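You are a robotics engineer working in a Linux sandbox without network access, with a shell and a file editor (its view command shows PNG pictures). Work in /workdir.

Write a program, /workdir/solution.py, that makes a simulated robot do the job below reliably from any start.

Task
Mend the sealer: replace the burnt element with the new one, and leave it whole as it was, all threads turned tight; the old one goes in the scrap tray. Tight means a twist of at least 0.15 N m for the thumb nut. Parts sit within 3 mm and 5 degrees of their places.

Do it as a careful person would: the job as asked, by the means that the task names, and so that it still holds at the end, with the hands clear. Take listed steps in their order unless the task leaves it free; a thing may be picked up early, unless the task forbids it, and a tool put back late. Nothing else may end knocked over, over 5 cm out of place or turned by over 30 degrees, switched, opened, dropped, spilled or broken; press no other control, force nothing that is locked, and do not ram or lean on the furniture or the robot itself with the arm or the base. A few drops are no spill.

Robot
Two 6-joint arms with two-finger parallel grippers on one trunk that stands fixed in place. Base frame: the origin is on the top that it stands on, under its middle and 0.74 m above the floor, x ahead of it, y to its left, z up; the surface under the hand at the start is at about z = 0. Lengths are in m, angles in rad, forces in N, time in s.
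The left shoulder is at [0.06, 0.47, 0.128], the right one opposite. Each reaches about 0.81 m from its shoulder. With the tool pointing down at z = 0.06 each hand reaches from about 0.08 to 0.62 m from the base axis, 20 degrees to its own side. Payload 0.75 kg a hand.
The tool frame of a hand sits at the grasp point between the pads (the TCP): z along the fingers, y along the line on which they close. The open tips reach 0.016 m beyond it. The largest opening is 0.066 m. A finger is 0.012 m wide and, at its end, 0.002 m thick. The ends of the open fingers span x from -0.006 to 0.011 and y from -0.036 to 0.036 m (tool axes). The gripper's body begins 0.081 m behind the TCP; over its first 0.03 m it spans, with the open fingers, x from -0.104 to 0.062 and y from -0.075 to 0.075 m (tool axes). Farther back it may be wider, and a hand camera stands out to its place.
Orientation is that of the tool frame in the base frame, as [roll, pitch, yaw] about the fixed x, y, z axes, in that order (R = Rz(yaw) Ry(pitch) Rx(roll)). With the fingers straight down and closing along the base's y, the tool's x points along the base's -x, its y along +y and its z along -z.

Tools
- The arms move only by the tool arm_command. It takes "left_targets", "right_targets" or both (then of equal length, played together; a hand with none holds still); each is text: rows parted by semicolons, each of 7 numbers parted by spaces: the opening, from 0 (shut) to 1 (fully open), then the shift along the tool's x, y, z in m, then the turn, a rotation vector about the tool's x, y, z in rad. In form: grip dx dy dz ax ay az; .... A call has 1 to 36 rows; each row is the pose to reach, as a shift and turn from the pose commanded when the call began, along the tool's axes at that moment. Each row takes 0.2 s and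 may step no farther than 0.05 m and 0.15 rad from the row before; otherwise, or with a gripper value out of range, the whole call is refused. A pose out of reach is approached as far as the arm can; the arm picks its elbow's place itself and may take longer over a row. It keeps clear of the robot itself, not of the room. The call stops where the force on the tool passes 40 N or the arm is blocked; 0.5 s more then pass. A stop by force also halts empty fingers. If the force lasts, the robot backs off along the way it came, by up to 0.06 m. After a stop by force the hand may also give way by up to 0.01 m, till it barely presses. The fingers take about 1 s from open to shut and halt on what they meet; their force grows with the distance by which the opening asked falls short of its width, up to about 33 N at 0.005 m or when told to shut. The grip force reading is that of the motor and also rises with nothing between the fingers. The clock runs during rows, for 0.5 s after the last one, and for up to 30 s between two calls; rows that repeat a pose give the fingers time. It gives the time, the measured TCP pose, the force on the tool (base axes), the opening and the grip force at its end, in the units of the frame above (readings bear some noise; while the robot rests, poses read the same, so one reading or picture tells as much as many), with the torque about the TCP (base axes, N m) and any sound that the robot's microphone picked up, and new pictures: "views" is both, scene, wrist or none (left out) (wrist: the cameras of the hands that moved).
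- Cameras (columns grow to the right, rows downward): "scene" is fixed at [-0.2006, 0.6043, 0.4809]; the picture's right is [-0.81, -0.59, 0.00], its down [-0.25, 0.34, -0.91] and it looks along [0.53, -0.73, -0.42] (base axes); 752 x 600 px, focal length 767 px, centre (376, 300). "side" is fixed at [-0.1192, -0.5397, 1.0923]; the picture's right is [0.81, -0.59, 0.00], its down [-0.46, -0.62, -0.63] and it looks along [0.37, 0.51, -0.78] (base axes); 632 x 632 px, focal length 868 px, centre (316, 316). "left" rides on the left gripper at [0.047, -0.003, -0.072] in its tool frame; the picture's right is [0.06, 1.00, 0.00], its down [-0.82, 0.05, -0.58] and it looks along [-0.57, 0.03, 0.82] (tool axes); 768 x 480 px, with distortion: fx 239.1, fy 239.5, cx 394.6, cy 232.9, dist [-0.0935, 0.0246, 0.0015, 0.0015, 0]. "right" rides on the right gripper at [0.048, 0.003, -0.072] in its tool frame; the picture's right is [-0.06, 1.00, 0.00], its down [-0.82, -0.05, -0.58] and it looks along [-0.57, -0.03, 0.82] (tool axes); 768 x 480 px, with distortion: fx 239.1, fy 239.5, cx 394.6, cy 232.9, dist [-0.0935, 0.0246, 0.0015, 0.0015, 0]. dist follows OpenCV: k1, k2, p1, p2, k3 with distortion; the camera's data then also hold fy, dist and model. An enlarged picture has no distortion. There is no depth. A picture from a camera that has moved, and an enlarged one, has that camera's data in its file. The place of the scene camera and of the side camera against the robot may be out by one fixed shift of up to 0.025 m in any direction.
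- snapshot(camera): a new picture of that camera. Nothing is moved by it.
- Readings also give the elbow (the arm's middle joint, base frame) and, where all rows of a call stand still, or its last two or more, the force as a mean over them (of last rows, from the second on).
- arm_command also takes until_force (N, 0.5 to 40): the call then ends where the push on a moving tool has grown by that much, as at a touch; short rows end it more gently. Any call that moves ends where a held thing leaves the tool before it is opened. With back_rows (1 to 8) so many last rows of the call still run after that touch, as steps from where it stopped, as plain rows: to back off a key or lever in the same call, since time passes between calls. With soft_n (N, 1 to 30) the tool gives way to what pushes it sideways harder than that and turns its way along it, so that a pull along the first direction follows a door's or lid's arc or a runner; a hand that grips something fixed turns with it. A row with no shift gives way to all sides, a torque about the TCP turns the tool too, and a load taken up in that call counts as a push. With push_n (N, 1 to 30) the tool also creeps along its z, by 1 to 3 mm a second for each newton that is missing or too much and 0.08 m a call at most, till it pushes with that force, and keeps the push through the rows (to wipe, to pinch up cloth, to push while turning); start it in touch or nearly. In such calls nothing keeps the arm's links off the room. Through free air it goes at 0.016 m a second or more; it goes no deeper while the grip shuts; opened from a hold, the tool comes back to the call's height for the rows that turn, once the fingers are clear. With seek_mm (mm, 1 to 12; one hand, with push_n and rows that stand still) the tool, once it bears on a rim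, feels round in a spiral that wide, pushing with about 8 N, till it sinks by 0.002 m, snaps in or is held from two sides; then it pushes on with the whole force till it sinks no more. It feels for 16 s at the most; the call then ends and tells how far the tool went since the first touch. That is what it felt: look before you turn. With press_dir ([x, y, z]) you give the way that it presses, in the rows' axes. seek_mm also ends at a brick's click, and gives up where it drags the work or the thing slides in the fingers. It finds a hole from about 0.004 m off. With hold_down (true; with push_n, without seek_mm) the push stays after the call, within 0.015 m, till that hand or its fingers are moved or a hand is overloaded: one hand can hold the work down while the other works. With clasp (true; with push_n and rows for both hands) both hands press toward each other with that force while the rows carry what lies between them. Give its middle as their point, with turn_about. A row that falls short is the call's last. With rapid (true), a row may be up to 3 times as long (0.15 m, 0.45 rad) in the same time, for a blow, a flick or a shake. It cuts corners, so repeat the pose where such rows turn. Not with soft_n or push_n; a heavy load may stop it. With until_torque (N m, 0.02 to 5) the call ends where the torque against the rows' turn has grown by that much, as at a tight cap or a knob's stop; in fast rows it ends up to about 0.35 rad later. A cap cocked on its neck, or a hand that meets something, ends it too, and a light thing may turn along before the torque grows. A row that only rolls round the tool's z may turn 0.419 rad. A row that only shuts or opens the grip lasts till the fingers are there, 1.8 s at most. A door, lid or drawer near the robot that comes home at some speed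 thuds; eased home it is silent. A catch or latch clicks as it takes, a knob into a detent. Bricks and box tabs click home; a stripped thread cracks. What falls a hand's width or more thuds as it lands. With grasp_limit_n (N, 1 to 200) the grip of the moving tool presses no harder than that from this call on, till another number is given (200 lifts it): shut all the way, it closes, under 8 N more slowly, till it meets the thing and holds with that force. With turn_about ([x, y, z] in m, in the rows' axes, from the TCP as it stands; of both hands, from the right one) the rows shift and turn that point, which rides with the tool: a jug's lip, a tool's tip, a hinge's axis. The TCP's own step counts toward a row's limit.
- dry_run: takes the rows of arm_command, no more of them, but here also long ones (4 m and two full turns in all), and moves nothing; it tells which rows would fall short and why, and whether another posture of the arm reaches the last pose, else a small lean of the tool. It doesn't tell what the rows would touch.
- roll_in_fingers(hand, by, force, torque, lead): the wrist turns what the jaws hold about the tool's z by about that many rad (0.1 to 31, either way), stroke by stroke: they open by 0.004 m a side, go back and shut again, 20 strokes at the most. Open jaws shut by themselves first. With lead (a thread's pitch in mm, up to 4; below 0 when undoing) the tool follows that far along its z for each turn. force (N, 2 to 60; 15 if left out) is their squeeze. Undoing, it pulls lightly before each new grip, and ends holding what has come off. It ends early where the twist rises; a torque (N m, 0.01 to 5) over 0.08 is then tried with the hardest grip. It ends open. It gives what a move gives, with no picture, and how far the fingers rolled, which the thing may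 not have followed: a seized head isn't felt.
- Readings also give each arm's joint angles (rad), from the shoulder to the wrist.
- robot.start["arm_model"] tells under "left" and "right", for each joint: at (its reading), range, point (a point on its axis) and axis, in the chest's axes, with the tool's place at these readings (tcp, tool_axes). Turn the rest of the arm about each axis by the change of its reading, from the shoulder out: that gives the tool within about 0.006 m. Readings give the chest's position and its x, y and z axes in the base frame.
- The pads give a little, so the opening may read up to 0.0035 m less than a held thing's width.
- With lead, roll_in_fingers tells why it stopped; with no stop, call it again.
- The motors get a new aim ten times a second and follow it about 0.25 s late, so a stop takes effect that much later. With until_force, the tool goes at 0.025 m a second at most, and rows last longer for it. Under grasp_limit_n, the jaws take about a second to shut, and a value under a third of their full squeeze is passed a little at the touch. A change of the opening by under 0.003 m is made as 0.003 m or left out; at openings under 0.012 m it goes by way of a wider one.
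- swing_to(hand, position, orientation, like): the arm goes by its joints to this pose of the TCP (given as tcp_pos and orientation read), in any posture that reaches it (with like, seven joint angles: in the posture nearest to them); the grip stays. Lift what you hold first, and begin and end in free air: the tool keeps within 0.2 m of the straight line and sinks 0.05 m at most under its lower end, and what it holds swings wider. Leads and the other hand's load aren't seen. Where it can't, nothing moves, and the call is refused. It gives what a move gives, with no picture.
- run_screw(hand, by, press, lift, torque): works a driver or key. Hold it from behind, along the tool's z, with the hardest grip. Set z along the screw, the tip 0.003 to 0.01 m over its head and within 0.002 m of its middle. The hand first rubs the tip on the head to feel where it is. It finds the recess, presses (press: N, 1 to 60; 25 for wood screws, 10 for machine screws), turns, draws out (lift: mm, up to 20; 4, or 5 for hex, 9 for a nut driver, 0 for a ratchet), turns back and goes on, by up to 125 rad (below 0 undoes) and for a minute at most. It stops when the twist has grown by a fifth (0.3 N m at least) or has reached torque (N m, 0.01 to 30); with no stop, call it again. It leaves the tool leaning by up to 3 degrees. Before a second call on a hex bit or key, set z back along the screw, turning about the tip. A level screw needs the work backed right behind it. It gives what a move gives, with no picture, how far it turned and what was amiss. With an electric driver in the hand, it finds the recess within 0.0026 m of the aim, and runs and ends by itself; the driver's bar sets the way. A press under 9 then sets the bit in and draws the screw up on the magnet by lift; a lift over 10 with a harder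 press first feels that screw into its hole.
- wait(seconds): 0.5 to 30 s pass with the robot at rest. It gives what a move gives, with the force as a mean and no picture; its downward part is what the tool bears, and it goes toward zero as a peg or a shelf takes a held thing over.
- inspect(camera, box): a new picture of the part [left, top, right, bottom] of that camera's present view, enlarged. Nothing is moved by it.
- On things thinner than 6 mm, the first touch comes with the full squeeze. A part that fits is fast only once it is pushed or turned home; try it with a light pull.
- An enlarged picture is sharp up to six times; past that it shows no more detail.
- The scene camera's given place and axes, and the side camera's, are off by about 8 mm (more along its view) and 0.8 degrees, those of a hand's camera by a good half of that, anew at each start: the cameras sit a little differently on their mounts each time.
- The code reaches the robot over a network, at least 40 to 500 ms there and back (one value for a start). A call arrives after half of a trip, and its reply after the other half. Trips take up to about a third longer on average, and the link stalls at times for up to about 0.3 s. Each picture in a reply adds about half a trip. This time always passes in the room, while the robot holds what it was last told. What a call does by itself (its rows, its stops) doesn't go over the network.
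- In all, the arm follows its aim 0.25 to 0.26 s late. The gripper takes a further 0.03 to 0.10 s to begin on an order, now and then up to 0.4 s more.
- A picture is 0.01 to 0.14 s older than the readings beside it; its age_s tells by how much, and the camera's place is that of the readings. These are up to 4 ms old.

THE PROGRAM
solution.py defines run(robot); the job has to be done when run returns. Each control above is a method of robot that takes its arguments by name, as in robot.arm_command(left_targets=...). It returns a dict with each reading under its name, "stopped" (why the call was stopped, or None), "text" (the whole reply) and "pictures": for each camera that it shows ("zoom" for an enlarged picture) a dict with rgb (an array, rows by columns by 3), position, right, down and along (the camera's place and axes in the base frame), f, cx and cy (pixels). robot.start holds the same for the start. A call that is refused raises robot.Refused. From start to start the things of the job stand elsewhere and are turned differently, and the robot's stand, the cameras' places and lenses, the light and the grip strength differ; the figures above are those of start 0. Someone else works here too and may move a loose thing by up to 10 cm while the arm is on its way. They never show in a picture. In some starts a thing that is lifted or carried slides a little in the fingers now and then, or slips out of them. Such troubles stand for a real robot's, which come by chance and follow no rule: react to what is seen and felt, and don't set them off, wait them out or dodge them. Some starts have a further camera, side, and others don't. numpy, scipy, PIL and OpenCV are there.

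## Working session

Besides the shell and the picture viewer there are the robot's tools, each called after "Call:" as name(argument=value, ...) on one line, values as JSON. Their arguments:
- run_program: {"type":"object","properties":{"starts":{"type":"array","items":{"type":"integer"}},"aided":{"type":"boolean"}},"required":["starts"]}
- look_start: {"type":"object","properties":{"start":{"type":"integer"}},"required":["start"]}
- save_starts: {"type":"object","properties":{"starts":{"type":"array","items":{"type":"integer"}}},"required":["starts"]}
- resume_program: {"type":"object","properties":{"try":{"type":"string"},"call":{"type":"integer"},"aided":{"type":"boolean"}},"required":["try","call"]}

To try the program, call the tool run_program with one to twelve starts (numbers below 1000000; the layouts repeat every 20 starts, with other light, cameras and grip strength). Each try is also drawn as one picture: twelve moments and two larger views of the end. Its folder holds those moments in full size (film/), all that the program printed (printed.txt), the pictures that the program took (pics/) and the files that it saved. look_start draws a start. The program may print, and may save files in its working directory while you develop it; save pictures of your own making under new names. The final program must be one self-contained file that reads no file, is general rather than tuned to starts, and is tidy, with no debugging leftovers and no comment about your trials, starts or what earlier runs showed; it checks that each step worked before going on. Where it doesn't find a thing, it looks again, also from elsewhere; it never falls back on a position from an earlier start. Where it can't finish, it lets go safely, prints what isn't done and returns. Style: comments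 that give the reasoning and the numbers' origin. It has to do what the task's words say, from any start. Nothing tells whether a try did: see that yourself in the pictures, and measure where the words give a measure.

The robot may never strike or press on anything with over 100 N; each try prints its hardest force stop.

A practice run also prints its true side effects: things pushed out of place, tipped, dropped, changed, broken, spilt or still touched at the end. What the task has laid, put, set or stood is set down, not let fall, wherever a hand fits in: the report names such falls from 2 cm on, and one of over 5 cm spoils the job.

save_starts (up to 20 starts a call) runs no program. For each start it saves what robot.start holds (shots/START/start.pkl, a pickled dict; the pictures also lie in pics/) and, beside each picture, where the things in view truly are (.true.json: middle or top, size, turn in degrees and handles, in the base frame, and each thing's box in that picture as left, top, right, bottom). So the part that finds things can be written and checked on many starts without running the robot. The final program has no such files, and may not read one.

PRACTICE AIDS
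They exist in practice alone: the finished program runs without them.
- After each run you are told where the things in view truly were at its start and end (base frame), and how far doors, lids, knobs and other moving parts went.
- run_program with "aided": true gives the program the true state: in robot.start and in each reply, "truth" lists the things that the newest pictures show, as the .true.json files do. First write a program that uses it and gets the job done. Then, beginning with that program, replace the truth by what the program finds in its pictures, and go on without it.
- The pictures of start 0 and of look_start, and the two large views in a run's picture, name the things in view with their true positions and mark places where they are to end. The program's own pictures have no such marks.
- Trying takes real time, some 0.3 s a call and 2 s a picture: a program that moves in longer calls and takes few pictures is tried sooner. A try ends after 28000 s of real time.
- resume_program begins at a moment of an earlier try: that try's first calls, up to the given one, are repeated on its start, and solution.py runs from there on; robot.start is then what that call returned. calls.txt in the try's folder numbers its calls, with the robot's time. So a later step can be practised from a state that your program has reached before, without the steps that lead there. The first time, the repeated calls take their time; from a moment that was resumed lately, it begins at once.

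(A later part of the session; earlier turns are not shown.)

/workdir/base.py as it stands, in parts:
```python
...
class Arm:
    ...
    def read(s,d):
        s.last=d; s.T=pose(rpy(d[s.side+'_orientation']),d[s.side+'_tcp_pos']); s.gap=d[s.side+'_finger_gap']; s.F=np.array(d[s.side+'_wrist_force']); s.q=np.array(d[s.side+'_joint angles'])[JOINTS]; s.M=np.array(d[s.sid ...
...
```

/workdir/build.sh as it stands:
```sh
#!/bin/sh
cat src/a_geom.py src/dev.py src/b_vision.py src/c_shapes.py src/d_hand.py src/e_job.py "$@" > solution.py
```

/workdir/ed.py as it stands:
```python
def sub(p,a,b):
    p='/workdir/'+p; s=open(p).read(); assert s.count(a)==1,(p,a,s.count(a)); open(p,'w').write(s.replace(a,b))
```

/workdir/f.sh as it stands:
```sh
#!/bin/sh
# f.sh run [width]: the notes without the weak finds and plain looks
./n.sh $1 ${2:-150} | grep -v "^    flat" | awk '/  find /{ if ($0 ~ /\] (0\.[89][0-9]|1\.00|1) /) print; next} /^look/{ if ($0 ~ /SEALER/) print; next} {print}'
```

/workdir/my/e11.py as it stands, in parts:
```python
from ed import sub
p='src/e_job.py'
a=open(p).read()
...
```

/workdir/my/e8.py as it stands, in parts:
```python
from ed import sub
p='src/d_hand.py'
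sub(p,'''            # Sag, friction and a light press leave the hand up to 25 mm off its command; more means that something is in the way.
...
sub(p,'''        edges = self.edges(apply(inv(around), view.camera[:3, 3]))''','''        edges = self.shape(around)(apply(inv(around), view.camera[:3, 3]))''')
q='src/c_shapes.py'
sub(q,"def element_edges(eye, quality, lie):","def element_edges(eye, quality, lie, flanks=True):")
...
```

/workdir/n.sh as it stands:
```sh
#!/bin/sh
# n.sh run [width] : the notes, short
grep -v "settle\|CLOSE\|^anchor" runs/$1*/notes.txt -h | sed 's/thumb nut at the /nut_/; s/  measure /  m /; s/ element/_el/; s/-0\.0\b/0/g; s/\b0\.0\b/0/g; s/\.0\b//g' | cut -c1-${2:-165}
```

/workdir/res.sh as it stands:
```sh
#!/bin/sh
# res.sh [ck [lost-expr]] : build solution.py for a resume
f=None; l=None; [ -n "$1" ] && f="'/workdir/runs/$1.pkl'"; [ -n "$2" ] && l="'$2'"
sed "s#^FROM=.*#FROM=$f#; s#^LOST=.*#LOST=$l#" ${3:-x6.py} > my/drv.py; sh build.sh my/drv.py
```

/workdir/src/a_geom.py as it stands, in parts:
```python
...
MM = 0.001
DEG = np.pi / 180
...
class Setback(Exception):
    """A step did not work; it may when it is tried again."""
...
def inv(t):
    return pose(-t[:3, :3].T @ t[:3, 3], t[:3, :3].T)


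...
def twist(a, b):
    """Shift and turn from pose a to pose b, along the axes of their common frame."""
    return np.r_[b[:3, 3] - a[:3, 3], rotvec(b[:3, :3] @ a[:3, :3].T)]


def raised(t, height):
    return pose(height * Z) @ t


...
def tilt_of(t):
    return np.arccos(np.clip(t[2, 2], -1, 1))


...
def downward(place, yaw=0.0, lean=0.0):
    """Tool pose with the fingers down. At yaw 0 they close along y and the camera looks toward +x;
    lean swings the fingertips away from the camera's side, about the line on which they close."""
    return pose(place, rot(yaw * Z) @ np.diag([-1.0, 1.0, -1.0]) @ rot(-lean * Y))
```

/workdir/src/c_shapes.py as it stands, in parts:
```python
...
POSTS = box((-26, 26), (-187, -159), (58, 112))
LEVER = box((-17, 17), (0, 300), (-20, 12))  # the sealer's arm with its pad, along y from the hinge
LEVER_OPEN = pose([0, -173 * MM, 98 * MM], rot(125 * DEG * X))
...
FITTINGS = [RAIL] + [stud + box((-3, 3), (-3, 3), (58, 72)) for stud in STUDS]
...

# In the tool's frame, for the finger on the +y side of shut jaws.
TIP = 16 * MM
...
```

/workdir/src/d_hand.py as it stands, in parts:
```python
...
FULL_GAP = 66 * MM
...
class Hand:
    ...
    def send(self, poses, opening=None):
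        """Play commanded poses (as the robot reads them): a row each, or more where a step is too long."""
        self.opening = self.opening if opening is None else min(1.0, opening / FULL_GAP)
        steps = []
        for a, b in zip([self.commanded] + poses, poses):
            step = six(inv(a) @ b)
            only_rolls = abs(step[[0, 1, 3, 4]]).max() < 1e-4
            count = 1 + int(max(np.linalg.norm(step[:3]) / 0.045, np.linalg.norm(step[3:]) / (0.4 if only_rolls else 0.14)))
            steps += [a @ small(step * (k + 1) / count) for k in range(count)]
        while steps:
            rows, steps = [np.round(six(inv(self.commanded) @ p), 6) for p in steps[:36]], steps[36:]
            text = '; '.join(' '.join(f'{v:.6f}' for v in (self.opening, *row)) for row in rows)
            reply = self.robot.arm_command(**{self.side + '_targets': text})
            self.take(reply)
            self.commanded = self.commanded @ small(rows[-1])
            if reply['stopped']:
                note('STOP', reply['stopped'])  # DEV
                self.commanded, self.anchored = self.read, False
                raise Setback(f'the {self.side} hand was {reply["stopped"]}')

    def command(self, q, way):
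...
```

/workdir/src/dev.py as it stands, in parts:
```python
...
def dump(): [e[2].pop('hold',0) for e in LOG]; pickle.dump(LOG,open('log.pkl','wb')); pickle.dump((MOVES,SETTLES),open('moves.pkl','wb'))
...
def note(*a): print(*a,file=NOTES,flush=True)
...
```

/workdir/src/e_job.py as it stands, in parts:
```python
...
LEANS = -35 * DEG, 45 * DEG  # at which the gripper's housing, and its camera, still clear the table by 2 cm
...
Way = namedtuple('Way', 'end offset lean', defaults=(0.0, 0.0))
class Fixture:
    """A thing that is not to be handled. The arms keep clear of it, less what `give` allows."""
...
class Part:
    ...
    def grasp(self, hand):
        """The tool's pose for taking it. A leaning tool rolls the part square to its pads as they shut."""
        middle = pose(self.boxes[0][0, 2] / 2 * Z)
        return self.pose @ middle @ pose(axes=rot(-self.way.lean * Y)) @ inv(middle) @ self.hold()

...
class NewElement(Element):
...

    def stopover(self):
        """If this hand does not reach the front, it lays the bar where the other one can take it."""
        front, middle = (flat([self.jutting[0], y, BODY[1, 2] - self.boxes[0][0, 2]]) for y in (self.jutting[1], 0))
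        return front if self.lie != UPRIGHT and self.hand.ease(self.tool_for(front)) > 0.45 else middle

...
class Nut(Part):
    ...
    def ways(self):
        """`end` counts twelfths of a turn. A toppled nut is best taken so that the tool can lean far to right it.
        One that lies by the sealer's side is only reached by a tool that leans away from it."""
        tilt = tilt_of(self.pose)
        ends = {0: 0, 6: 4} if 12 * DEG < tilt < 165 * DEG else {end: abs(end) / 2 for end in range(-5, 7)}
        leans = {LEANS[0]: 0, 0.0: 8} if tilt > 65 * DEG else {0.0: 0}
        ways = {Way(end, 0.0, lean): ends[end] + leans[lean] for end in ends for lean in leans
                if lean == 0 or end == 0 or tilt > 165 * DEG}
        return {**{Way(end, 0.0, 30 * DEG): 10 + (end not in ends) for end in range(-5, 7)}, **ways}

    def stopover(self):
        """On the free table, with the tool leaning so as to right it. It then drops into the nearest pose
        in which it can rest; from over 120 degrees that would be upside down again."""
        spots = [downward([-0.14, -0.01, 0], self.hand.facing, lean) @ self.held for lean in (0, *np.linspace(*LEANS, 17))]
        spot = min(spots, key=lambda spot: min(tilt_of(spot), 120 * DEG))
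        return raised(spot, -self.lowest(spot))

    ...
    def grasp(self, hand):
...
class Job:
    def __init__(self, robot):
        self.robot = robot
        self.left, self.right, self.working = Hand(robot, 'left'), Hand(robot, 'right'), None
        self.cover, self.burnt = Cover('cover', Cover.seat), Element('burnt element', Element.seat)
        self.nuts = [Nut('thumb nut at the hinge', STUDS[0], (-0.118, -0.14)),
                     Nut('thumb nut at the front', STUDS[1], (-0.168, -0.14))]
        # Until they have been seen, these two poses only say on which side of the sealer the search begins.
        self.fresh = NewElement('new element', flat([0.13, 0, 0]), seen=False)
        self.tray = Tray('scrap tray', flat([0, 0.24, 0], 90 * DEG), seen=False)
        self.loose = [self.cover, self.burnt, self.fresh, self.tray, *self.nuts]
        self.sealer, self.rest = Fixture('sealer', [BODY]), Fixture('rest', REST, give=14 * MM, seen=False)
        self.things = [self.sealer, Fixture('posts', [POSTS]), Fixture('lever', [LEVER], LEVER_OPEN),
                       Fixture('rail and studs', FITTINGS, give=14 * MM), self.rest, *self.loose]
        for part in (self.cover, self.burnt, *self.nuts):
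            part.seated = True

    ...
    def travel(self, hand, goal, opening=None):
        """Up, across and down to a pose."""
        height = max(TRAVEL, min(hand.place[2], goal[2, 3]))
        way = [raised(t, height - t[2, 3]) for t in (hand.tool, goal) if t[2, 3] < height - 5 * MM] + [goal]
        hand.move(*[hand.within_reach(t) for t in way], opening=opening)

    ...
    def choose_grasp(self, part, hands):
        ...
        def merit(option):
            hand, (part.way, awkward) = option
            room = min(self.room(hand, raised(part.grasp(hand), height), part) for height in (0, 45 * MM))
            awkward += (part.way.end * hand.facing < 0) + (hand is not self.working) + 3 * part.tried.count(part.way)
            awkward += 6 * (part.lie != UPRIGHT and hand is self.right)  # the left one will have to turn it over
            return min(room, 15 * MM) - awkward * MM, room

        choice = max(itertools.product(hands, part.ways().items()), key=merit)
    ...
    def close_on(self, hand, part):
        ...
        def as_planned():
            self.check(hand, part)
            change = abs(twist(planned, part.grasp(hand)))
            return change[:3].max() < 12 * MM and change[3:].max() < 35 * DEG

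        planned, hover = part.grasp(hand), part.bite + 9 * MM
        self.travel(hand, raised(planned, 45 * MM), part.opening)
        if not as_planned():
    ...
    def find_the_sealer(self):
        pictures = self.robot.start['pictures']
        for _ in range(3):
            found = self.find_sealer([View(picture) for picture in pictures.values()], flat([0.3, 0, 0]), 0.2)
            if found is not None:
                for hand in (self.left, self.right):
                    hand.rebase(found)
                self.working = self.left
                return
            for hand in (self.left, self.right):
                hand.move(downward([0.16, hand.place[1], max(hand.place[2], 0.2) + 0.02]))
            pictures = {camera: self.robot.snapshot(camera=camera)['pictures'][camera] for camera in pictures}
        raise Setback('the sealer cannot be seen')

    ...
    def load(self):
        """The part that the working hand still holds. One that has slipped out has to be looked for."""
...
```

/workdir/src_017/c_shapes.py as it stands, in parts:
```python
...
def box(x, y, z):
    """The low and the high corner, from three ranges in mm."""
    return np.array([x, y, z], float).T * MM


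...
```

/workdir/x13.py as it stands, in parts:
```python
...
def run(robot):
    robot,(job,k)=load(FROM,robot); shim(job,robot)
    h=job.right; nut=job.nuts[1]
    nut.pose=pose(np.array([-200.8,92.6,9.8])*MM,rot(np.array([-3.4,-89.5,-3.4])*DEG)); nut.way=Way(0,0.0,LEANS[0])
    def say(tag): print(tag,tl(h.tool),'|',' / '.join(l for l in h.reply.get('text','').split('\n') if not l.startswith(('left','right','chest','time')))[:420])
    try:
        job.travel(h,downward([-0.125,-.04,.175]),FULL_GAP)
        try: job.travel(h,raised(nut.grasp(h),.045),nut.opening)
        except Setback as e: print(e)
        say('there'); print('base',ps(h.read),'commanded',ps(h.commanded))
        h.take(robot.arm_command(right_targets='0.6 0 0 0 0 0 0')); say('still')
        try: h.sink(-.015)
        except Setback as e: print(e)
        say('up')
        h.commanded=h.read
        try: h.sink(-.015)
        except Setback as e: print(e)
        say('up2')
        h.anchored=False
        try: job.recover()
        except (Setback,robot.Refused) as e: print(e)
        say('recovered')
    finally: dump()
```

View /workdir/start0/pics/000_scene.png

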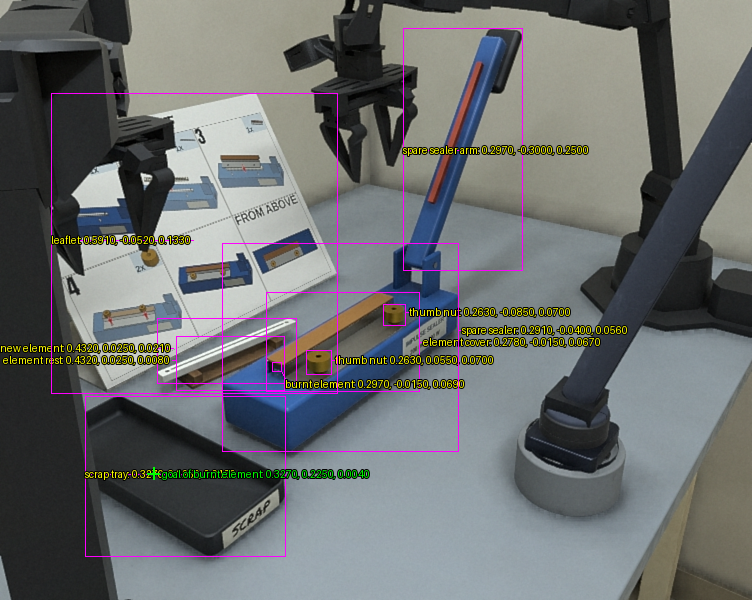

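```bash
cd /workdir && python - <<'EOF'
s=open('x13.py').read()
i=s.index("    def say(tag)")
s=s[:i]+'''    try:
        job.travel(h,downward([-0.125,-.04,.175]),FULL_GAP)
        try: job.travel(h,raised(nut.grasp(h),.045),nut.opening)
        except Setback as e: print(e)
        print(repr(h.reply['text'])[:1100]); print({k:v for k,v in h.reply.items() if not k.startswith(('left','right','chest','text'))})
    finally: dump()
'''
open('x13.py','w').write(s)
EOF
./res.sh 040_start5/ck_8 "" x13.py
python - <<'EOF'
import json,numpy as np
# mast: back-project picture points of the scene camera
d=json.load(open('/workdir/start0/pics/000_scene.json')); P=np.array(d['position']);R=np.array([d['right'],d['down'],d['along']]).T
def ray(u,v): return R@np.array([(u-d['cx'])/d['f'],(v-d['cy'])/d['f'],1])
for n,u,v,z in (('foot L',516,478,0),('foot R',623,482,0),('foot front',568,516,0)):
    r=ray(u,v); print(n,(P+r*(z-P[2])/r[2]).round(3))
for n,u,v in (('foot top',571,440),('clamp',576,400),('poleL',566,380),('poleR',607,394),('pole2L',700,150),('pole2R',752,170),('pole3L',752,55)):
    r=ray(u,v); print(n,(P+r*(0-P[1])/r[1]).round(3))
EOF
```

```text
foot L [0.046 0.025 0.   ]
foot R [-0.042 -0.031  0.   ]
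foot front [-0.018  0.048  0.   ]
foot top [0.005 0.    0.048]
clamp [0.005 0.    0.093]
poleL [0.017 0.    0.111]
poleR [-0.023  0.     0.11 ]
pole2L [-0.064  0.     0.339]
pole2R [-0.103  0.     0.33 ]
pole3L [-0.087  0.     0.41 ]
```

Call:
resume_program(try="040_start5", call=340, aided=true)

```text
start 5: the program ran to its end; ended at 568 s after 2 calls; force stops 0; side effects: none; picture: runs/062_start5/film.png
truly, at the start (base frame, m): new element middle [0.466, -0.034, 0.021], turned -93.0 degrees; element cover middle [0.278, -0.065, 0.067], turned -90.0 degrees; thumb nut middle [0.263, 0.005, 0.07], turned -90.0 degrees; thumb nut middle [0.263, -0.135, 0.07], turned -90.0 degrees; burnt element middle [0.297, -0.065, 0.069], turned -90.0 degrees; scrap top [0.327, 0.175, 0.004], turned -90.0 degrees; spare sealer arm middle [0.297, -0.35, 0.25], turned to 125.0 degrees (shut 0.0, open 125.0); scrap tray middle [0.327, 0.175, 0.013], turned -90.0 degrees; spare sealer middle [0.291, -0.09, 0.056], turned -90.0 degrees; element rest middle [0.466, -0.034, 0.008], turned -93.0 degrees; leaflet middle [0.617, -0.2, 0.133], turned -89.0 degrees; bottle cap middle [0.237, 0.405, 0.011], turned 90.0 degrees; refill bottle middle [0.327, 0.465, 0.07], turned -168.0 degrees; refill bottle middle [0.412, 0.465, 0.07], turned -121.0 degrees; bottle cap middle [0.237, 0.465, 0.011], turned 90.0 degrees
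truly, at the end (base frame, m): new element middle [0.297, -0.066, 0.069], turned -90.0 degrees; element cover middle [0.277, -0.066, 0.067], turned -90.0 degrees; thumb nut middle [0.126, -0.21, 0.009], turned -113.0 degrees; thumb nut middle [0.178, -0.206, 0.009], turned -156.0 degrees; burnt element middle [0.327, 0.176, 0.009], turned 0.0 degrees; scrap top [0.327, 0.175, 0.004], turned -90.0 degrees; spare sealer middle [0.291, -0.09, 0.056], turned -90.0 degrees; bottle cap middle [0.237, 0.405, 0.011], turned 90.0 degrees; scrap tray middle [0.327, 0.175, 0.013], turned -90.0 degrees; refill bottle middle [0.327, 0.465, 0.07], turned -168.0 degrees; bottle cap middle [0.237, 0.465, 0.011], turned 90.0 degrees; refill bottle middle [0.412, 0.465, 0.07], turned -121.0 degrees; bottle cap middle [0.237, 0.525, 0.011], turned 90.0 degrees; refill bottle middle [0.327, 0.55, 0.07], turned 98.0 degrees; bottle cap middle [0.237, 0.585, 0.011], turned 90.0 degrees; element rest middle [0.466, -0.034, 0.008], turned -93.0 degrees
truly, parts that move: spare sealer arm turns from 0 (shut) to 125 (open) degrees: 125 at the start, 125 to 125 on the way, 125 at the end
eet the robot's body; short by 0.026 m and 0.0 rad)\nright joints allow a turn about the tool's z of: [0.349, 0.0]\nchest position: [-0.0001, -0.0, 0.1279]\nchest axes: [[1.0, 0.0, 0.0], [0.0, 1.0, 0.0], [0.0, 0.0, 1.0]]"
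{'stopped': None, 'time': 567.6, 'truth': [{'name': 'new element', 'centre': [0.297, -0.066, 0.069], 'size': [0.196, 0.014, 0.009], 'yaw': -90.0, 'tilt': 0, 'foot_top_z': [0.064, 0.073]}, {'name': 'element cover', 'centre': [0.277, -0.066, 0.067], 'size': [0.204, 0.062, 0.019], 'yaw': -90.0, 'tilt': 0, 'foot_top_z': [0.058, 0.077]}, {'name': 'thumb nut', 'centre': [0.126, -0.21, 0.009], 'size': [0.026, 0.026, 0.018], 'yaw': -113.0, 'tilt': 0, 'foot_top_z': [0.0, 0.018]}, {'name': 'thumb nut', 'centre': [0.178, -0.206, 0.009], 'size': [0.026, 0.026, 0.018], 'yaw': -156.0, 'tilt': 0, 'foot_top_z': [0.0, 0.018]}, {'name': 'burnt element', 'centre': [0.327, 0.176, 0.009], 'size': [0.196, 0.014, 0.009], 'yaw': 0.0, 'tilt': 0, 'foot_top_z': [0.004, 0.013]}, {'name': 'scrap', 'top': [0.327, 0.175, 0.004], 'size': [0.094, 0.244], 'yaw': -90.0}, {'name': 'spare sealer', 'centre': [0.291, -0.09, 0.056], 'size': [0.336, 0.096, 0.112], 'yaw': -90.0, 'tilt': 0, 'foot_top_z': [0.0, 0.112]}, {'name': 'bottle cap', 'centre': [0.237, 0.405, 0.011], 'size': [0.029, 0.029, 0.022], 'yaw': 90.0, 'tilt': 0, 'foot_top_z': [0.0, 0.022]}, {'name': 'scrap tray', 'centre': [0.327, 0.175, 0.013], 'size': [0.1, 0.25, 0.025], 'yaw': -90.0, 'tilt': 0, 'foot_top_z': [0.0, 0.025]}, {'name': 'refill bottle', 'centre': [0.327, 0.465, 0.07], 'size': [0.046, 0.046, 0.139], 'yaw': -168.0, 'tilt': 0, 'foot_top_z': [0.0, 0.139]}, {'name': 'bottle cap', 'centre': [0.237, 0.465, 0.011], 'size': [0.029, 0.029, 0.022], 'yaw': 90.0, 'tilt': 0, 'foot_top_z': [0.0, 0.022]}, {'name': 'refill bottle', 'centre': [0.412, 0.465, 0.07], 'size': [0.046, 0.046, 0.139], 'yaw': -121.0, 'tilt': 0, 'foot_top_z': [0.0, 0.139]}, {'name': 'bottle cap', 'centre': [0.237, 0.525, 0.011], 'size': [0.029, 0.029, 0.022], 'yaw': 90.0, 'tilt':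 0, 'foot_top_z': [0.0, 0.022]}, {'name': 'refill bottle', 'centre': [0.327, 0.55, 0.07], 'size': [0.046, 0.046, 0.139], 'yaw': 98.0, 'tilt': 0, 'foot_top_z': [0.0, 0.139]}, {'name': 'bottle cap', 'centre': [0.237, 0.585, 0.011], 'size': [0.029, 0.029, 0.022], 'yaw': 90.0, 'tilt': 0, 'foot_top_z': [0.0, 0.022]}, {'name': 'element rest', 'centre': [0.466, -0.034, 0.008], 'size': [0.14, 0.04, 0.016], 'yaw': -93.0, 'tilt': 0, 'foot_top_z': [0.0, 0.016]}], 'pictures': {}}
```

```bash
cd /workdir && head -c 1500 runs/062_start5/printed.txt | sed 's/\\n/\n/g' | grep -v "^left\|^chest" | cut -c1-420 | head -14; grep -h "SHORT" runs/04[0239]_*/notes.txt | sort | uniq -c | sort -k3 | awk '{print $3}' | tr '\n' ' ' | cut -c1-300
```

```text
the right hand is held up
"time: 567.6
right_tcp_pos: [0.0863, 0.0345, 0.1293]
right_orientation: [-3.093, -0.573, -0.127]
right_wrist_force: [1.1, -0.4, 3.2]
right_ft_torque: [-0.24, 0.03, -0.17]
right_finger_gap: 0.0421
right_grip_force: 0.0
right_joint angles: [1.731, 0.6, 0.0, 1.122, -0.564, 1.55, -1.248]
right_elbow: [0.0251, -0.254, 0.342]
right hand out of reach, approached as far as the arm can: row 29 (row 29: the arm would meet the robot's body; short by 0.026 m and 0.0 rad)
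right joints allow a turn about the tool's z of: [0.349, 0.0]
{'stopped': None, 'time': 567.6, 'truth': [{'name': 'new element', 'centre': [0.297, -0.066, 0.069], 'size': [0.196, 0.014, 0.009], 'yaw': -90.0, 'tilt': 0, 'foot_top_z': [0.064, 0.073]}, {'name': 'element cover', 'centre': [0.277, -0.066, 0.067], 'size': [0.204, 0.062, 0.019], 'yaw': -90.0, 'tilt': 0, 'foot_top_z': [0.058, 0.077]}, {'name': 'thumb nut', 'centre': [0.126, -0.21, 0.009], 'size': [0.026, 0.026, 0.018],
```

```bash
cd /workdir && cat > /tmp/p.py <<'EOF'
from ed import sub
F='src/e_job.py'
sub(F,'''        self.things = [self.sealer, Fixture('posts', [POSTS]), Fixture('lever', [LEVER], LEVER_OPEN),
                       Fixture('rail and studs', FITTINGS, give=14 * MM), self.rest, *self.loose]
''','''        self.trunk = Fixture('trunk', TRUNK, give=-5 * MM)
        self.things = [self.sealer, Fixture('posts', [POSTS]), Fixture('lever', [LEVER], LEVER_OPEN),
                       Fixture('rail and studs', FITTINGS, give=14 * MM), self.rest, self.trunk, *self.loose]
''')
sub(F,'''                self.working = self.left
                return
''','''                self.working, self.trunk.pose = self.left, inv(found)
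                return
''')
sub('src/c_shapes.py','''# In the tool's frame, for the finger''','''# In the base frame: the robot's round foot, and the pole that slants back from it.
TRUNK = [box((-50, 50), (-50, 50), (0, 50)), box((-35, 35), (-35, 35), (50, 110)),
         box((-60, 20), (-25, 25), (110, 220)), box((-105, -15), (-25, 25), (220, 340))]

# In the tool's frame, for the finger''')
sub('src/d_hand.py','''            if reply['stopped']:
                note('STOP', reply['stopped'])  # DEV
                self.commanded, self.anchored = self.read, False
                raise Setback(f'the {self.side} hand was {reply["stopped"]}')
''','''            if reply['stopped'] or 'out of reach' in reply['text']:
                note('STOP', reply['stopped'], [l for l in reply['text'].split('\\n') if 'reach' in l])  # DEV
                self.commanded, self.anchored = self.read, False
                raise Setback(f'the {self.side} hand was {reply["stopped"] or "kept short of its goal"}')
''')
EOF
PYTHONPATH=. python /tmp/p.py
for f in x6.py x10.py x11.py x12.py; do python - $f <<'EOF'
import sys,re
f=sys.argv[1]; s=open(f).read()
s=s.replace("        job.__dict__=new.__dict__\n","        job.__dict__=new.__dict__; job.trunk.pose=job.right.from_base\n")
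open(f,'w').write(s)
EOF
done
sed -i "s/^DROPS=.*/DROPS=[(-63,90,128,0,0),(-60,60,128,0,0),(-57,20,128,0,0),(-20,40,128,0,0),(-36,0,128,0,0)]/" x12.py; ./res.sh 040_start5/ck_8 "" x12.py
```

```text
(no output)
```

Call:
resume_program(try="040_start5", call=340, aided=true)

```text
start 5: the program ran to its end; ended at 1640 s after 624 calls; force stops 0; side effects: sp nut0 is still touched; picture: runs/063_start5/film.png
truly, at the start (base frame, m): new element middle [0.466, -0.034, 0.021], turned -93.0 degrees; element cover middle [0.278, -0.065, 0.067], turned -90.0 degrees; thumb nut middle [0.263, 0.005, 0.07], turned -90.0 degrees; thumb nut middle [0.263, -0.135, 0.07], turned -90.0 degrees; burnt element middle [0.297, -0.065, 0.069], turned -90.0 degrees; scrap top [0.327, 0.175, 0.004], turned -90.0 degrees; spare sealer arm middle [0.297, -0.35, 0.25], turned to 125.0 degrees (shut 0.0, open 125.0); scrap tray middle [0.327, 0.175, 0.013], turned -90.0 degrees; spare sealer middle [0.291, -0.09, 0.056], turned -90.0 degrees; element rest middle [0.466, -0.034, 0.008], turned -93.0 degrees; leaflet middle [0.617, -0.2, 0.133], turned -89.0 degrees; bottle cap middle [0.237, 0.405, 0.011], turned 90.0 degrees; refill bottle middle [0.327, 0.465, 0.07], turned -168.0 degrees; refill bottle middle [0.412, 0.465, 0.07], turned -121.0 degrees; bottle cap middle [0.237, 0.465, 0.011], turned 90.0 degrees
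truly, at the end (base frame, m): new element middle [0.297, -0.066, 0.069], turned -90.0 degrees; element cover middle [0.279, -0.066, 0.067], turned -90.0 degrees; thumb nut middle [0.268, -0.06, 0.094], turned -47.0 degrees; thumb nut middle [0.178, -0.206, 0.009], turned -156.0 degrees; burnt element middle [0.327, 0.176, 0.009], turned 0.0 degrees; scrap top [0.327, 0.175, 0.004], turned -90.0 degrees; spare sealer middle [0.291, -0.09, 0.056], turned -90.0 degrees; element rest middle [0.466, -0.034, 0.008], turned -93.0 degrees; bottle cap middle [0.237, 0.405, 0.011], turned 90.0 degrees; scrap tray middle [0.327, 0.175, 0.013], turned -90.0 degrees; refill bottle middle [0.327, 0.465, 0.07], turned -168.0 degrees; bottle cap middle [0.237, 0.465, 0.011], turned 90.0 degrees; spare sealer arm middle [0.297, -0.35, 0.25], turned to 125.0 degrees (shut 0.0, open 125.0); refill bottle middle [0.412, 0.465, 0.07], turned -121.0 degrees; bottle cap middle [0.237, 0.525, 0.011], turned 90.0 degrees; refill bottle middle [0.327, 0.55, 0.07], turned 98.0 degrees
truly, parts that move: spare sealer arm turns from 0 (shut) to 125 (open) degrees: 125 at the start, 125 to 125 on the way, 125 at the end
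held upright TRUE [-171.0 -147.0] top 49 yaw -30 tilt 2 call 351
drop (-63, 90, 128, 0, 0) TRUE [-65.0 88.0] top 29 yaw 180 tilt 90
held upright TRUE [-135.0 -10.0] top 51 yaw 149 tilt 1 call 402
drop (-60, 60, 128, 0, 0) TRUE [-79.0 31.0] top 29 yaw 186 tilt 90
held upright TRUE [-138.0 -12.0] top 45 yaw 203 tilt 0 call 485
drop (-57, 20, 128, 0, 0) TRUE [-56.0 20.0] top 127 yaw 225 tilt 0
SETBACK take : the thumb nut at the front does not come upright into the hand call 689
held upright TRUE [-137.0 -10.0] top 47 yaw 112 tilt 0 call 721
drop (-20, 40, 128, 0, 0) TRUE [-119.0 85.0] top 18 yaw 134 tilt 180
SETBACK take : the fingers missed the thumb nut at the front call 841
held upright TRUE [-138.0 -11.0] top 46 yaw 23 tilt 1 call 922
drop (-36, 0, 128, 0, 0) TRUE [-36.0 3.0] top 79 yaw 45 tilt 0
held upright TRUE [-29.0 5.0] top 104 yaw 43 tilt 3 call 964
```

```bash
cd /workdir; ./f.sh 063_start5 165 | grep -v "^sealer\|ribbon\|  m nut\|  gap\|grasp off" | cut -c1-165 | head -60
```

```text
===== take 0 pic 0
grasp right (Way(end=3, offset=0, lean=0), 1.5) [13.5 15]
look 0 r 0.00 0 moved [0 0 0] [-170.4 -147.6 67.2][0.1 0] gap 43.3 SEALER AT (0.291, -0.09, -90, 0)
  SHORT [10.3]
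===== take 1 pic 7
  find nut_front upright [18] 0.97 115 [-72.1 88.2 8.6][-0.5 -90.4 0.1] ASKEW TRUE [-65 88] top 29 yaw 180 tilt 90
grasp right (Way(end=0, offset=0, lean=-0.6108652381980153), 0) [3.8 3.8]
  set down [3.4 2.7 1.1][0.2 -0.6 -0.3] [1.1 1.  2.7]
  find nut_front upright [18] 1.00 96 [-136.6 -12.7 18.1][0 0 1.4]  TRUE [-136 -13] top 18 yaw 157 tilt 0
grasp right (Way(end=0, offset=0, lean=0), 0) [15 15]
===== take 2 pic 22
  find nut_front upright [18] 0.94 113 [-68.9 31.1 9.4][-4.1 90.5 4.1] ASKEW TRUE [-79 31] top 29 yaw 186 tilt 90
grasp right (Way(end=0, offset=0, lean=0.5235987755982988), 10) [2.1 12.1]
  set down [-0.4 -2 -3.7][0.2 1 0.1] [-0.9  0.1  4.9]
  find nut_front upright [18] 0.93 86 [-137.4 1 8.8][-88.5 -3.3 3.3] ASKEW TRUE [-137 -9] top 29 yaw -85 tilt 90
grasp right (Way(end=0, offset=0, lean=-0.6108652381980153), 0) [11.8 11.8]
  set down [-0.7 -3.9 0.2][-1.2 0 0] [-1.7  0.6  6.1]
  find nut_front upright [18] 1.00 96 [-140.2 -11.8 18.2][0 0 -1.1]  TRUE [-140 -12] top 18 yaw 203 tilt 0
grasp right (Way(end=-1, offset=0, lean=0), 0.5) [13.5 15]
===== take 3 pic 44
  find nut_front upright [18] 0.84 81 [-95.2 18.9 17.9][0 0 -1.1]  TRUE [-56 20] top 127 yaw 225 tilt 0
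grasp right (Way(end=-3, offset=0, lean=0), 1.5) [7.4 9.9]
grasp right (Way(end=1, offset=0, lean=0.5235987755982988), 11) [4 15]
grasp right (Way(end=3, offset=0, lean=0), 9.5) [5.5 15]
  set down [1.2 -0.6 0.2][0.1 0.2 0] [0.6 2.6 8.7]
  find nut_front upright [18] 0.93 89 [-139.8 -12.3 17.8][0 0 -0.5]  TRUE [-139 -12] top 18 yaw 49 tilt 180
grasp right (Way(end=-1, offset=0, lean=0), 0.5) [13.5 15]
  set down [0.9 1.4 0.1][0 -0.2 0.1] [0.  2.4 4.4]
  find nut_front upright [18] 0.93 89 [-139.3 -12.3 17.8][0 0 -0.3]  TRUE [-138 -12] top 18 yaw 78 tilt 180
grasp right (Way(end=-1, offset=0, lean=0), 0.5) [13.5 15]
  set down [2.3 1.1 0.5][-0.3 -0.1 0.2] [-0.1  0.8  3.8]
  find nut_front upright [18] 0.94 90 [-138.1 -12.5 17.7][0 0 -0.7]  TRUE [-137 -13] top 18 yaw 114 tilt 180
grasp right (Way(end=-1, offset=0, lean=0), 0.5) [13.5 15]
  set down [2.4 1 0.7][-0.1 0.3 0.3] [0.  2.2 6.2]
  find nut_front upright [18] 0.93 89 [-137.7 -10.9 17.8][0 0 -0.7]  TRUE [-136 -11] top 20 yaw 144 tilt 176
grasp right (Way(end=-1, offset=0, lean=0), 0.5) [13.5 15]
  set down [1 0.7 -0.6][-0.5 -0.2 0] [0.4 2.  2.4]
  find nut_front upright [18] 0.94 90 [-139.4 -11.7 17.7][0 0 -0.6]  TRUE [-138 -12] top 18 yaw 174 tilt 180
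grasp right (Way(end=-1, offset=0, lean=0), 0.5) [13.5 15]
  set down [0.5 -1.3 0.9][0.1 0.1 -0.1] [ 0.2 -1.2  8.1]
  find nut_front upright [18] 0.94 90 [-140.7 -9.7 17.7][0 0 -0.9]  TRUE [-140 -10] top 18 yaw 203 tilt 180
grasp right (Way(end=-1, offset=0, lean=0), 0.5) [13.5 15]
grasp right (Way(end=0, offset=0, lean=0), 0) [13.5 13.5]
grasp right (Way(end=5, offset=0, lean=-0.6108652381980153), 2.5) [11.5 14]
  set down [0.8 -3.3 -3.9][1.6 0.7 0] [-2.3 -0.3  2.6]
  find nut_front upright [18] 0.99 90 [-139.8 -2.8 8.5][-87.6 1.1 -1.1] ASKEW TRUE [-141 -13] top 29 yaw 88 tilt 90
grasp right (Way(end=0, offset=0, lean=-0.6108652381980153), 0) [7.3 7.3]
SETBACK the nut_front does not come upright into the hand call 689
  set down [0 -1.9 1.1][-0.8 0 0] [-1.6  1.5  3.1]
  find nut_front upright [18] 1.00 96 [-138.3 -11.1 18][0 0 -1]  TRUE [-138 -11] top 18 yaw 112 tilt 0
grasp right (Way(end=-1, offset=0, lean=0), 0.5) [13.5 15]
===== take 4 pic 115
  find nut_front upright [18] 0.97 29 [-117.4 81 18][0 0 -0.1]  TRUE [-119 85] top 18 yaw 134 tilt 180
  find nut_front upright [18] 0.86 83 [-121.1 84.8 17.8][0 0 0.2]  TRUE [-119 85] top 18 yaw 134 tilt 180
grasp right (Way(end=-1, offset=0, lean=0), 0.5) [13.3 14.8]
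  set down [-1 1.6 -0.3][-0.3 -0.6 -0.1] [-0.9  0.   3.2]
  find nut_front upright [18] 0.93 89 [-140.8 -12.8 17.7][0 0 0.8]  TRUE [-140 -13] top 18 yaw 157 tilt 180
grasp right (Way(end=0, offset=0, lean=0), 0) [15 15]
grasp right (Way(end=0, offset=0, lean=0), 0) [14.6 14.6]
grasp right (Way(end=5, offset=0, lean=-0.6108652381980153), 2.5) [12.5 15]
```

```bash
cd /workdir; ./n.sh 063_start5 150 | awk '/===== take 4/{f=1} f' | grep -v "^look\|^sealer" | cut -c1-150 | sed -n '1,62p'
```

```text
===== take 4 pic 115
  find nut_front upright [18] 0.97 29 [-117.4 81 18][0 0 -0.1]  TRUE [-119 85] top 18 yaw 134 tilt 180
    flat 0.35 27 level 0.36 28 fallen 0.40 53
  find nut_front upright [79] 0.40 53 [-107.9 -115.6 78.2][-25.9 -38.5 -1.4] ASKEW TRUE [-119 85] top 18 yaw 134 tilt 180
    flat 0.31 30 level 0.36 24 fallen 0.58 54
  find nut_front upright [88] 0.58 54 [-106.5 -112.2 86.8][0.3 48.7 -0.1] ASKEW TRUE [-119 85] top 18 yaw 134 tilt 180
  find nut_front upright [18] 0.86 83 [-121.1 84.8 17.8][0 0 0.2]  TRUE [-119 85] top 18 yaw 134 tilt 180
grasp right (Way(end=-1, offset=0, lean=0), 0.5) [13.3 14.8]
    flat 0.71 68 level 0.79 76 fallen 0.92 128
  m nut_front 0.92 128 [-119.3 84.5 -0.8][-179.3 -1.4 -1.4] ASKEW moved [2 -0.3 -18.9]  TRUE [-119 85] top 18 yaw 134 tilt 180
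  m nut_front 0.83 115 [-120.3 84.1 0][-178.5 -1.5 2.9] ASKEW moved [-0.8 -0.3 0.7]  TRUE [-119 85] top 18 yaw 134 tilt 180
  m nut_front 0.82 114 [-120.3 84 0.2][-178.5 -1.3 3.1] ASKEW moved [0.1 -0.1 0]  TRUE [-119 85] top 18 yaw 134 tilt 180
  grasp off by [-0.2 -0.2 -0.7][-0.6 0.6 0.2]
  gap [23]
  m nut_front 0.81 71 [-117.1 87.9 31.1][-177.7 -1.8 4.1] ASKEW moved [0.5 0.7 0.8] held [0.5 -0.7 -0.8][1.1 -0.5 0] TRUE [-118 87] top 49 yaw 125 til
  m nut_front 0.80 70 [-140.5 -9.8 109.1][-172.2 -47.5 4.1] ASKEW moved [0 0 0] held [0.5 -0.7 -0.8][0.7 -0.6 0] TRUE [-140 -11] top 127 yaw 155 tilt 
  m nut_front 0.84 74 [-140.1 -11.6 31.3][-171.3 -47.8 3.9] ASKEW moved [0 -0.1 0.2] held [0.4 -0.7 -1][0.8 -0.8 0] TRUE [-140 -13] top 50 yaw 156 til
  set down [-1 1.6 -0.3][-0.3 -0.6 -0.1] [-0.9  0.   3.2]
  find nut_front upright [18] 0.93 89 [-140.8 -12.8 17.7][0 0 0.8]  TRUE [-140 -13] top 18 yaw 157 tilt 180
grasp right (Way(end=0, offset=0, lean=0), 0) [15 15]
    flat 0.73 70 level 0.79 76 fallen 0.66 90
  m nut_front 0.79 76 [-140.5 -12.9 12.5][0 0 3] ASKEW moved [0.5 -0.2 -5.5]  TRUE [-140 -13] top 18 yaw 157 tilt 180
    flat 0.24 23 level 0.76 73 fallen 0.60 84
  m nut_front 0.60 84 [-137.8 -12.5 8][34.4 17.4 -10.5] ASKEW moved [2.6 0.4 -4.5]  TRUE [-140 -13] top 18 yaw 157 tilt 180
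grasp right (Way(end=0, offset=0, lean=0), 0) [14.6 14.6]
    flat 0.40 38 level 0.80 77 fallen 0.88 122
  m nut_front 0.88 122 [-139.9 -12.6 0][178.4 7.8 1.7] ASKEW moved [-1.9 -0.2 -8.1]  TRUE [-140 -13] top 18 yaw 157 tilt 180
grasp right (Way(end=5, offset=0, lean=-0.6108652381980153), 2.5) [12.5 15]
  m nut_front 0.90 91 [-139.4 -12.4 0.5][179.3 7.8 1.2] ASKEW moved [0.5 0.5 0.7]  TRUE [-140 -13] top 18 yaw 157 tilt 180
  m nut_front 0.86 83 [-139.7 -11.9 0.1][-176 -7.7 -2.4] ASKEW moved [-0.2 0.5 -0.5]  TRUE [-140 -13] top 18 yaw 157 tilt 180
  m nut_front 0.82 79 [-140.2 -11.7 0.4][-174.4 -7.8 -0.9] ASKEW moved [-0.2 -0.1 0]  TRUE [-140 -13] top 18 yaw 157 tilt 180
  grasp off by [-0.9 0.2 -0.7][-0.5 -1.7 0.1]
  gap [24.6]
  m nut_front 0.78 56 [-145.6 -15.6 24.6][-176.1 -8.8 1.4] ASKEW moved [-0.7 -0.6 -0.5] held [-0.7 0.6 0.5][-0.3 -0.1 0] TRUE [-145 -16] top 43 yaw 15
  m nut_front 0.65 50 [-139.2 3.7 119.4][-39.9 119.7 98.6] ASKEW moved [-0.8 0.5 1] held [-0.7 1.9 0.6][-8.1 0.8 0] TRUE [-138 -6] top 137 yaw 30 tilt
  MISS nut_front 0.55 40 [-136.6 2.2 38.1][-33.3 128.7 79.5] ASKEW moved [0.9 0.4 -1.5] held [-0.7 1.9 0.6][-8.1 0.8 0] TRUE [-138 -6] top 60 yaw 21 t
  set down [-1.8 -5.3 -8.7][2.8 1.1 -0.4] [ 0.8 -1.6  5.3]
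    flat 0.47 45 level 0.49 47 fallen 0.92 84
  find nut_front upright [18] 0.92 84 [-123.2 -9.3 9][-88.6 2 -2.1] ASKEW TRUE [-124 -19] top 29 yaw 268 tilt 90
grasp right (Way(end=-1, offset=0, lean=0.5235987755982988), 11) [3 15]
  m nut_front 0.99 143 [-123.9 -10.1 12.6][-90.1 5.7 1.5] ASKEW moved [-0.7 -0.8 3.5]  TRUE [-124 -19] top 29 yaw 268 tilt 90
  m nut_front 0.94 134 [-124 -9.8 12.3][-89.6 9.7 5.1] ASKEW moved [-0.1 0.2 -0.4]  TRUE [-124 -19] top 29 yaw 268 tilt 90
  m nut_front 0.85 119 [-123.3 -9.2 12.1][-88 10.9 4.7] ASKEW moved [0.7 0.6 -0.3]  TRUE [-124 -19] top 29 yaw 268 tilt 90
  grasp off by [-0.5 -0.3 0.1][-0.1 -0.2 0.1]
  gap [25.4]
  m nut_front 0.82 87 [-123.2 -10.6 37.4][-88.1 14.5 1.8] ASKEW moved [0.2 -1.8 1.7] held [0 -1.7 -1.8][1.6 3.8 0] TRUE [-124 -18] top 54 yaw -89 tilt
  m nut_front 0.83 89 [-140.8 -1.7 120.4][-76 -17.2 26.8] ASKEW moved [-0.5 1.5 -0.9] held [0.4 -0.5 -0.5][-0.1 1.9 0] TRUE [-136 -10] top 136 yaw 265
  m nut_front 0.83 90 [-141.1 -4.4 41.5][-75.4 -17.3 27.4] ASKEW moved [-0.6 0.6 -0.3] held [0.2 0.1 0.2][-1.1 -0.3 0] TRUE [-135 -14] top 56 yaw 261 
  set down [-2.6 -1.2 -4.7][-1.9 0.6 1.1] [-1.4 -1.3  9.2]
    flat 0.47 45 level 0.47 45 fallen 0.93 85
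  find nut_front upright [18] 0.93 85 [-141.5 -5.9 9.9][-79.2 -43.5 -1.9] ASKEW TRUE [-137 -14] top 29 yaw -62 tilt 90
grasp right (Way(end=-2, offset=0, lean=0.5235987755982988), 11) [3 15]
  m nut_front 0.87 77 [-141.2 -6.4 12.3][-79.7 -41 1.1] ASKEW moved [0.4 -0.6 2.3]  TRUE [-137 -14] top 29 yaw -62 tilt 90
  m nut_front 0.86 104 [-141.6 -6.5 12.2][-80.2 -41 2] ASKEW moved [-0.4 -0.2 -0.2]  TRUE [-137 -14] top 29 yaw -62 tilt 90
  m nut_front 0.94 112 [-141.2 -6.3 12.2][-80 -40.7 1.8] ASKEW moved [0.4 0.2 -0.1]  TRUE [-137 -14] top 29 yaw -62 tilt 90
  grasp off by [1.3 0.1 -0.2][-0.3 0.2 -0.1]
  gap [17.5]
SETBACK the fingers missed the nut_front call 841
grasp right (Way(end=6, offset=0, lean=0), 12) [3 15]
    flat 0.21 20 level 0.36 35 fallen 0.78 68
  m nut_front 0.78 68 [-148.4 -6.9 9.4][-45 -76.1 -1] ASKEW moved [-7.2 -0.6 -2.8]  TRUE [-140 -12] top 29 yaw -31 tilt 90
  m nut_front 1.00 117 [-148.7 -5.8 12.9][-41.3 -79.6 -6.3] ASKEW moved [-0.3 1.1 3.5]  TRUE [-140 -12] top 29 yaw -31 tilt 90
```

```bash
cd /workdir && cat > /tmp/p.py <<'EOF'
from ed import sub
F='src/e_job.py'
s=open(F).read()
i=s.index('        """`end` counts twelfths of a turn.'); j=s.index("    def stopover(self):\n        \"\"\"On the free table")
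s=s[:i]+'''        """`end` counts twelfths of a turn; a nut on its side is best taken square to its axis. The farther it has
        toppled, the farther the tool should lean back, so as to right it. By the sealer's side, only a lean reaches it."""
        def awkward(end, lean):
            best = 0 if tilt < 65 * DEG else 30 * DEG if on_side and end == 6 else LEANS[0]
            return abs(end) / 2 + 12 * (on_side and end % 6 != 0) + 10 * (lean != best)

        tilt = tilt_of(self.pose)
        on_side = 12 * DEG < tilt < 165 * DEG
        return {Way(end, 0.0, lean): awkward(end, lean) for end in range(-5, 7) for lean in (LEANS[0], 0.0, 30 * DEG)}

'''+s[j:]
open(F,'w').write(s)
sub(F,"            return min(room, 15 * MM) - awkward * MM, room\n","            return min(room, 15 * MM) - (awkward + 20 * (room < 0)) * MM, room\n")
sub(F,'''            change = abs(twist(planned, part.grasp(hand)))
            return change[:3].max() < 12 * MM and change[3:].max() < 35 * DEG

        planned, hover = part.grasp(hand), part.bite + 9 * MM
''','''            change = abs(twist(planned, part.grasp(hand)))
            return change[:3].max() < 12 * MM and max(*change[3:], abs(tilt_of(part.pose) - tilt)) < 35 * DEG

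        planned, tilt, hover = part.grasp(hand), tilt_of(part.pose), part.bite + 9 * MM
''')
EOF
PYTHONPATH=. python /tmp/p.py; sed -i "s/^DROPS=.*/DROPS=[(-20,40,128,0,0),(-57,20,128,0,0),(-61,70,128,0,0)]/" x12.py; ./res.sh 040_start5/ck_8 "" x12.py
```

```text
(no output)
```

Call:
resume_program(try="040_start5", call=340, aided=true)

```text
start 5: the program ran to its end; ended at 1251 s after 279 calls; force stops 0; side effects: none; picture: runs/064_start5/film.png
truly, at the start (base frame, m): new element middle [0.466, -0.034, 0.021], turned -93.0 degrees; element cover middle [0.278, -0.065, 0.067], turned -90.0 degrees; thumb nut middle [0.263, 0.005, 0.07], turned -90.0 degrees; thumb nut middle [0.263, -0.135, 0.07], turned -90.0 degrees; burnt element middle [0.297, -0.065, 0.069], turned -90.0 degrees; scrap top [0.327, 0.175, 0.004], turned -90.0 degrees; spare sealer arm middle [0.297, -0.35, 0.25], turned to 125.0 degrees (shut 0.0, open 125.0); scrap tray middle [0.327, 0.175, 0.013], turned -90.0 degrees; spare sealer middle [0.291, -0.09, 0.056], turned -90.0 degrees; element rest middle [0.466, -0.034, 0.008], turned -93.0 degrees; leaflet middle [0.617, -0.2, 0.133], turned -89.0 degrees; bottle cap middle [0.237, 0.405, 0.011], turned 90.0 degrees; refill bottle middle [0.327, 0.465, 0.07], turned -168.0 degrees; refill bottle middle [0.412, 0.465, 0.07], turned -121.0 degrees; bottle cap middle [0.237, 0.465, 0.011], turned 90.0 degrees
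truly, at the end (base frame, m): new element middle [0.297, -0.066, 0.069], turned -90.0 degrees; element cover middle [0.278, -0.066, 0.067], turned -91.0 degrees; thumb nut middle [0.234, 0.11, 0.012], turned 41.0 degrees; thumb nut middle [0.178, -0.206, 0.009], turned -156.0 degrees; burnt element middle [0.327, 0.176, 0.009], turned 0.0 degrees; scrap top [0.327, 0.175, 0.004], turned -90.0 degrees; spare sealer arm middle [0.297, -0.35, 0.25], turned to 125.0 degrees (shut 0.0, open 125.0); bottle cap middle [0.237, 0.405, 0.011], turned 90.0 degrees; scrap tray middle [0.327, 0.175, 0.013], turned -90.0 degrees; spare sealer middle [0.291, -0.09, 0.056], turned -90.0 degrees; refill bottle middle [0.327, 0.465, 0.07], turned -168.0 degrees; bottle cap middle [0.237, 0.465, 0.011], turned 90.0 degrees; refill bottle middle [0.412, 0.465, 0.07], turned -121.0 degrees; bottle cap middle [0.237, 0.525, 0.011], turned 90.0 degrees; refill bottle middle [0.327, 0.55, 0.07], turned 98.0 degrees; bottle cap middle [0.237, 0.585, 0.011], turned 90.0 degrees
truly, parts that move: spare sealer arm turns from 0 (shut) to 125 (open) degrees: 125 at the start, 125 to 125 on the way, 125 at the end
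held upright TRUE [-172.0 -148.0] top 49 yaw -31 tilt 1 call 351
drop (-20, 40, 128, 0, 0) TRUE [-110.0 39.0] top 29 yaw 96 tilt 90
held upright TRUE [-138.0 -16.0] top 44 yaw 23 tilt 1 call 457
drop (-57, 20, 128, 0, 0) TRUE [-56.0 20.0] top 130 yaw 45 tilt 1
held upright TRUE [-138.0 -10.0] top 45 yaw -67 tilt 0 call 532
drop (-61, 70, 128, 0, 0) TRUE [-63.0 175.0] top 29 yaw 131 tilt 90
SETBACK take : the thumb nut at the front cannot be found call 559
SETBACK take : the thumb nut at the front cannot be found call 579
SETBACK take : the thumb nut at the front cannot be found call 599
SETBACK take : the thumb nut at the front cannot be found call 619
FAILED
```

```bash
cd /workdir; ./f.sh 064_start5 165 | grep -v "^sealer\|ribbon\|  m nut\|  gap\|grasp off\|set down" | cut -c1-135 | head -50
```

```text
===== take 0 pic 0
grasp right (Way(end=3, offset=0, lean=0), np.float64(1.5)) [13.5 15]
look 0 r 0.00 0 moved [0 0 0] [-170.2 -147.3 67.3][0.1 -0.3] gap 43.3 SEALER AT (0.291, -0.09, -90, 0)
SOUND ['heard: thud']
===== take 1 pic 7
  find nut_front upright [18] 0.94 49 [-111.4 50.4 11][-80.6 -1.9 1.7] ASKEW TRUE [-110 39] top 29 yaw 96 tilt 90
grasp right (Way(end=5, offset=0, lean=-0.6108652381980153), 14.5) [-6.5 8]
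  find nut_front upright [18] 0.98 90 [-132.8 -22.1 10][77 45.4 0.8] ASKEW TRUE [-138 -14] top 29 yaw -59 tilt 90
grasp right (Way(end=0, offset=0, lean=0), 10) [5 15]
  find nut_front upright [18] 0.88 126 [-138.9 -5.9 13.4][-47.1 0.2 -0.1] ASKEW TRUE [-139 -12] top 29 yaw 31 tilt 47
grasp right (Way(end=0, offset=0, lean=0), 0) [15 15]
  find nut_front upright [18] 1.00 96 [-139.6 -14.7 18.1][0 0 -1.1]  TRUE [-140 -14] top 18 yaw 23 tilt 0
grasp right (Way(end=-1, offset=0, lean=0), np.float64(0.5)) [13.5 15]
===== take 2 pic 36
  find nut_front upright [18] 0.96 136 [-71.7 13.1 2][179.7 0.8 2.7] ASKEW TRUE [-56 20] top 130 yaw 45 tilt 1
grasp right (Way(end=3, offset=0, lean=-0.6108652381980153), np.float64(1.5)) [1.5 3]
  MISS nut_front 0.53 39 [-136.2 7.1 43.5][-70 77.5 58.4] ASKEW moved [0.7 0 0.2] held [0.2 0.7 1.1][-5.8 0.1 0] TRUE [-137 0] top 65 y
  find nut_front upright [18] 0.97 88 [-144 3.8 8.4][-87.7 2.1 -1.9] ASKEW TRUE [-145 -6] top 29 yaw 266 tilt 90
grasp right (Way(end=0, offset=0, lean=-0.6108652381980153), 0) [8.7 8.7]
  find nut_front upright [18] 1.00 96 [-138.4 -12.8 18][0 0 -1.2]  TRUE [-138 -13] top 18 yaw -67 tilt 0
grasp right (Way(end=-1, offset=0, lean=0), np.float64(0.5)) [13.5 15]
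SOUND ['heard: thud']
===== take 3 pic 59
SETBACK the nut_front cannot be found call 559
SETBACK the nut_front cannot be found call 579
SETBACK the nut_front cannot be found call 599
SETBACK the nut_front cannot be found call 619
```

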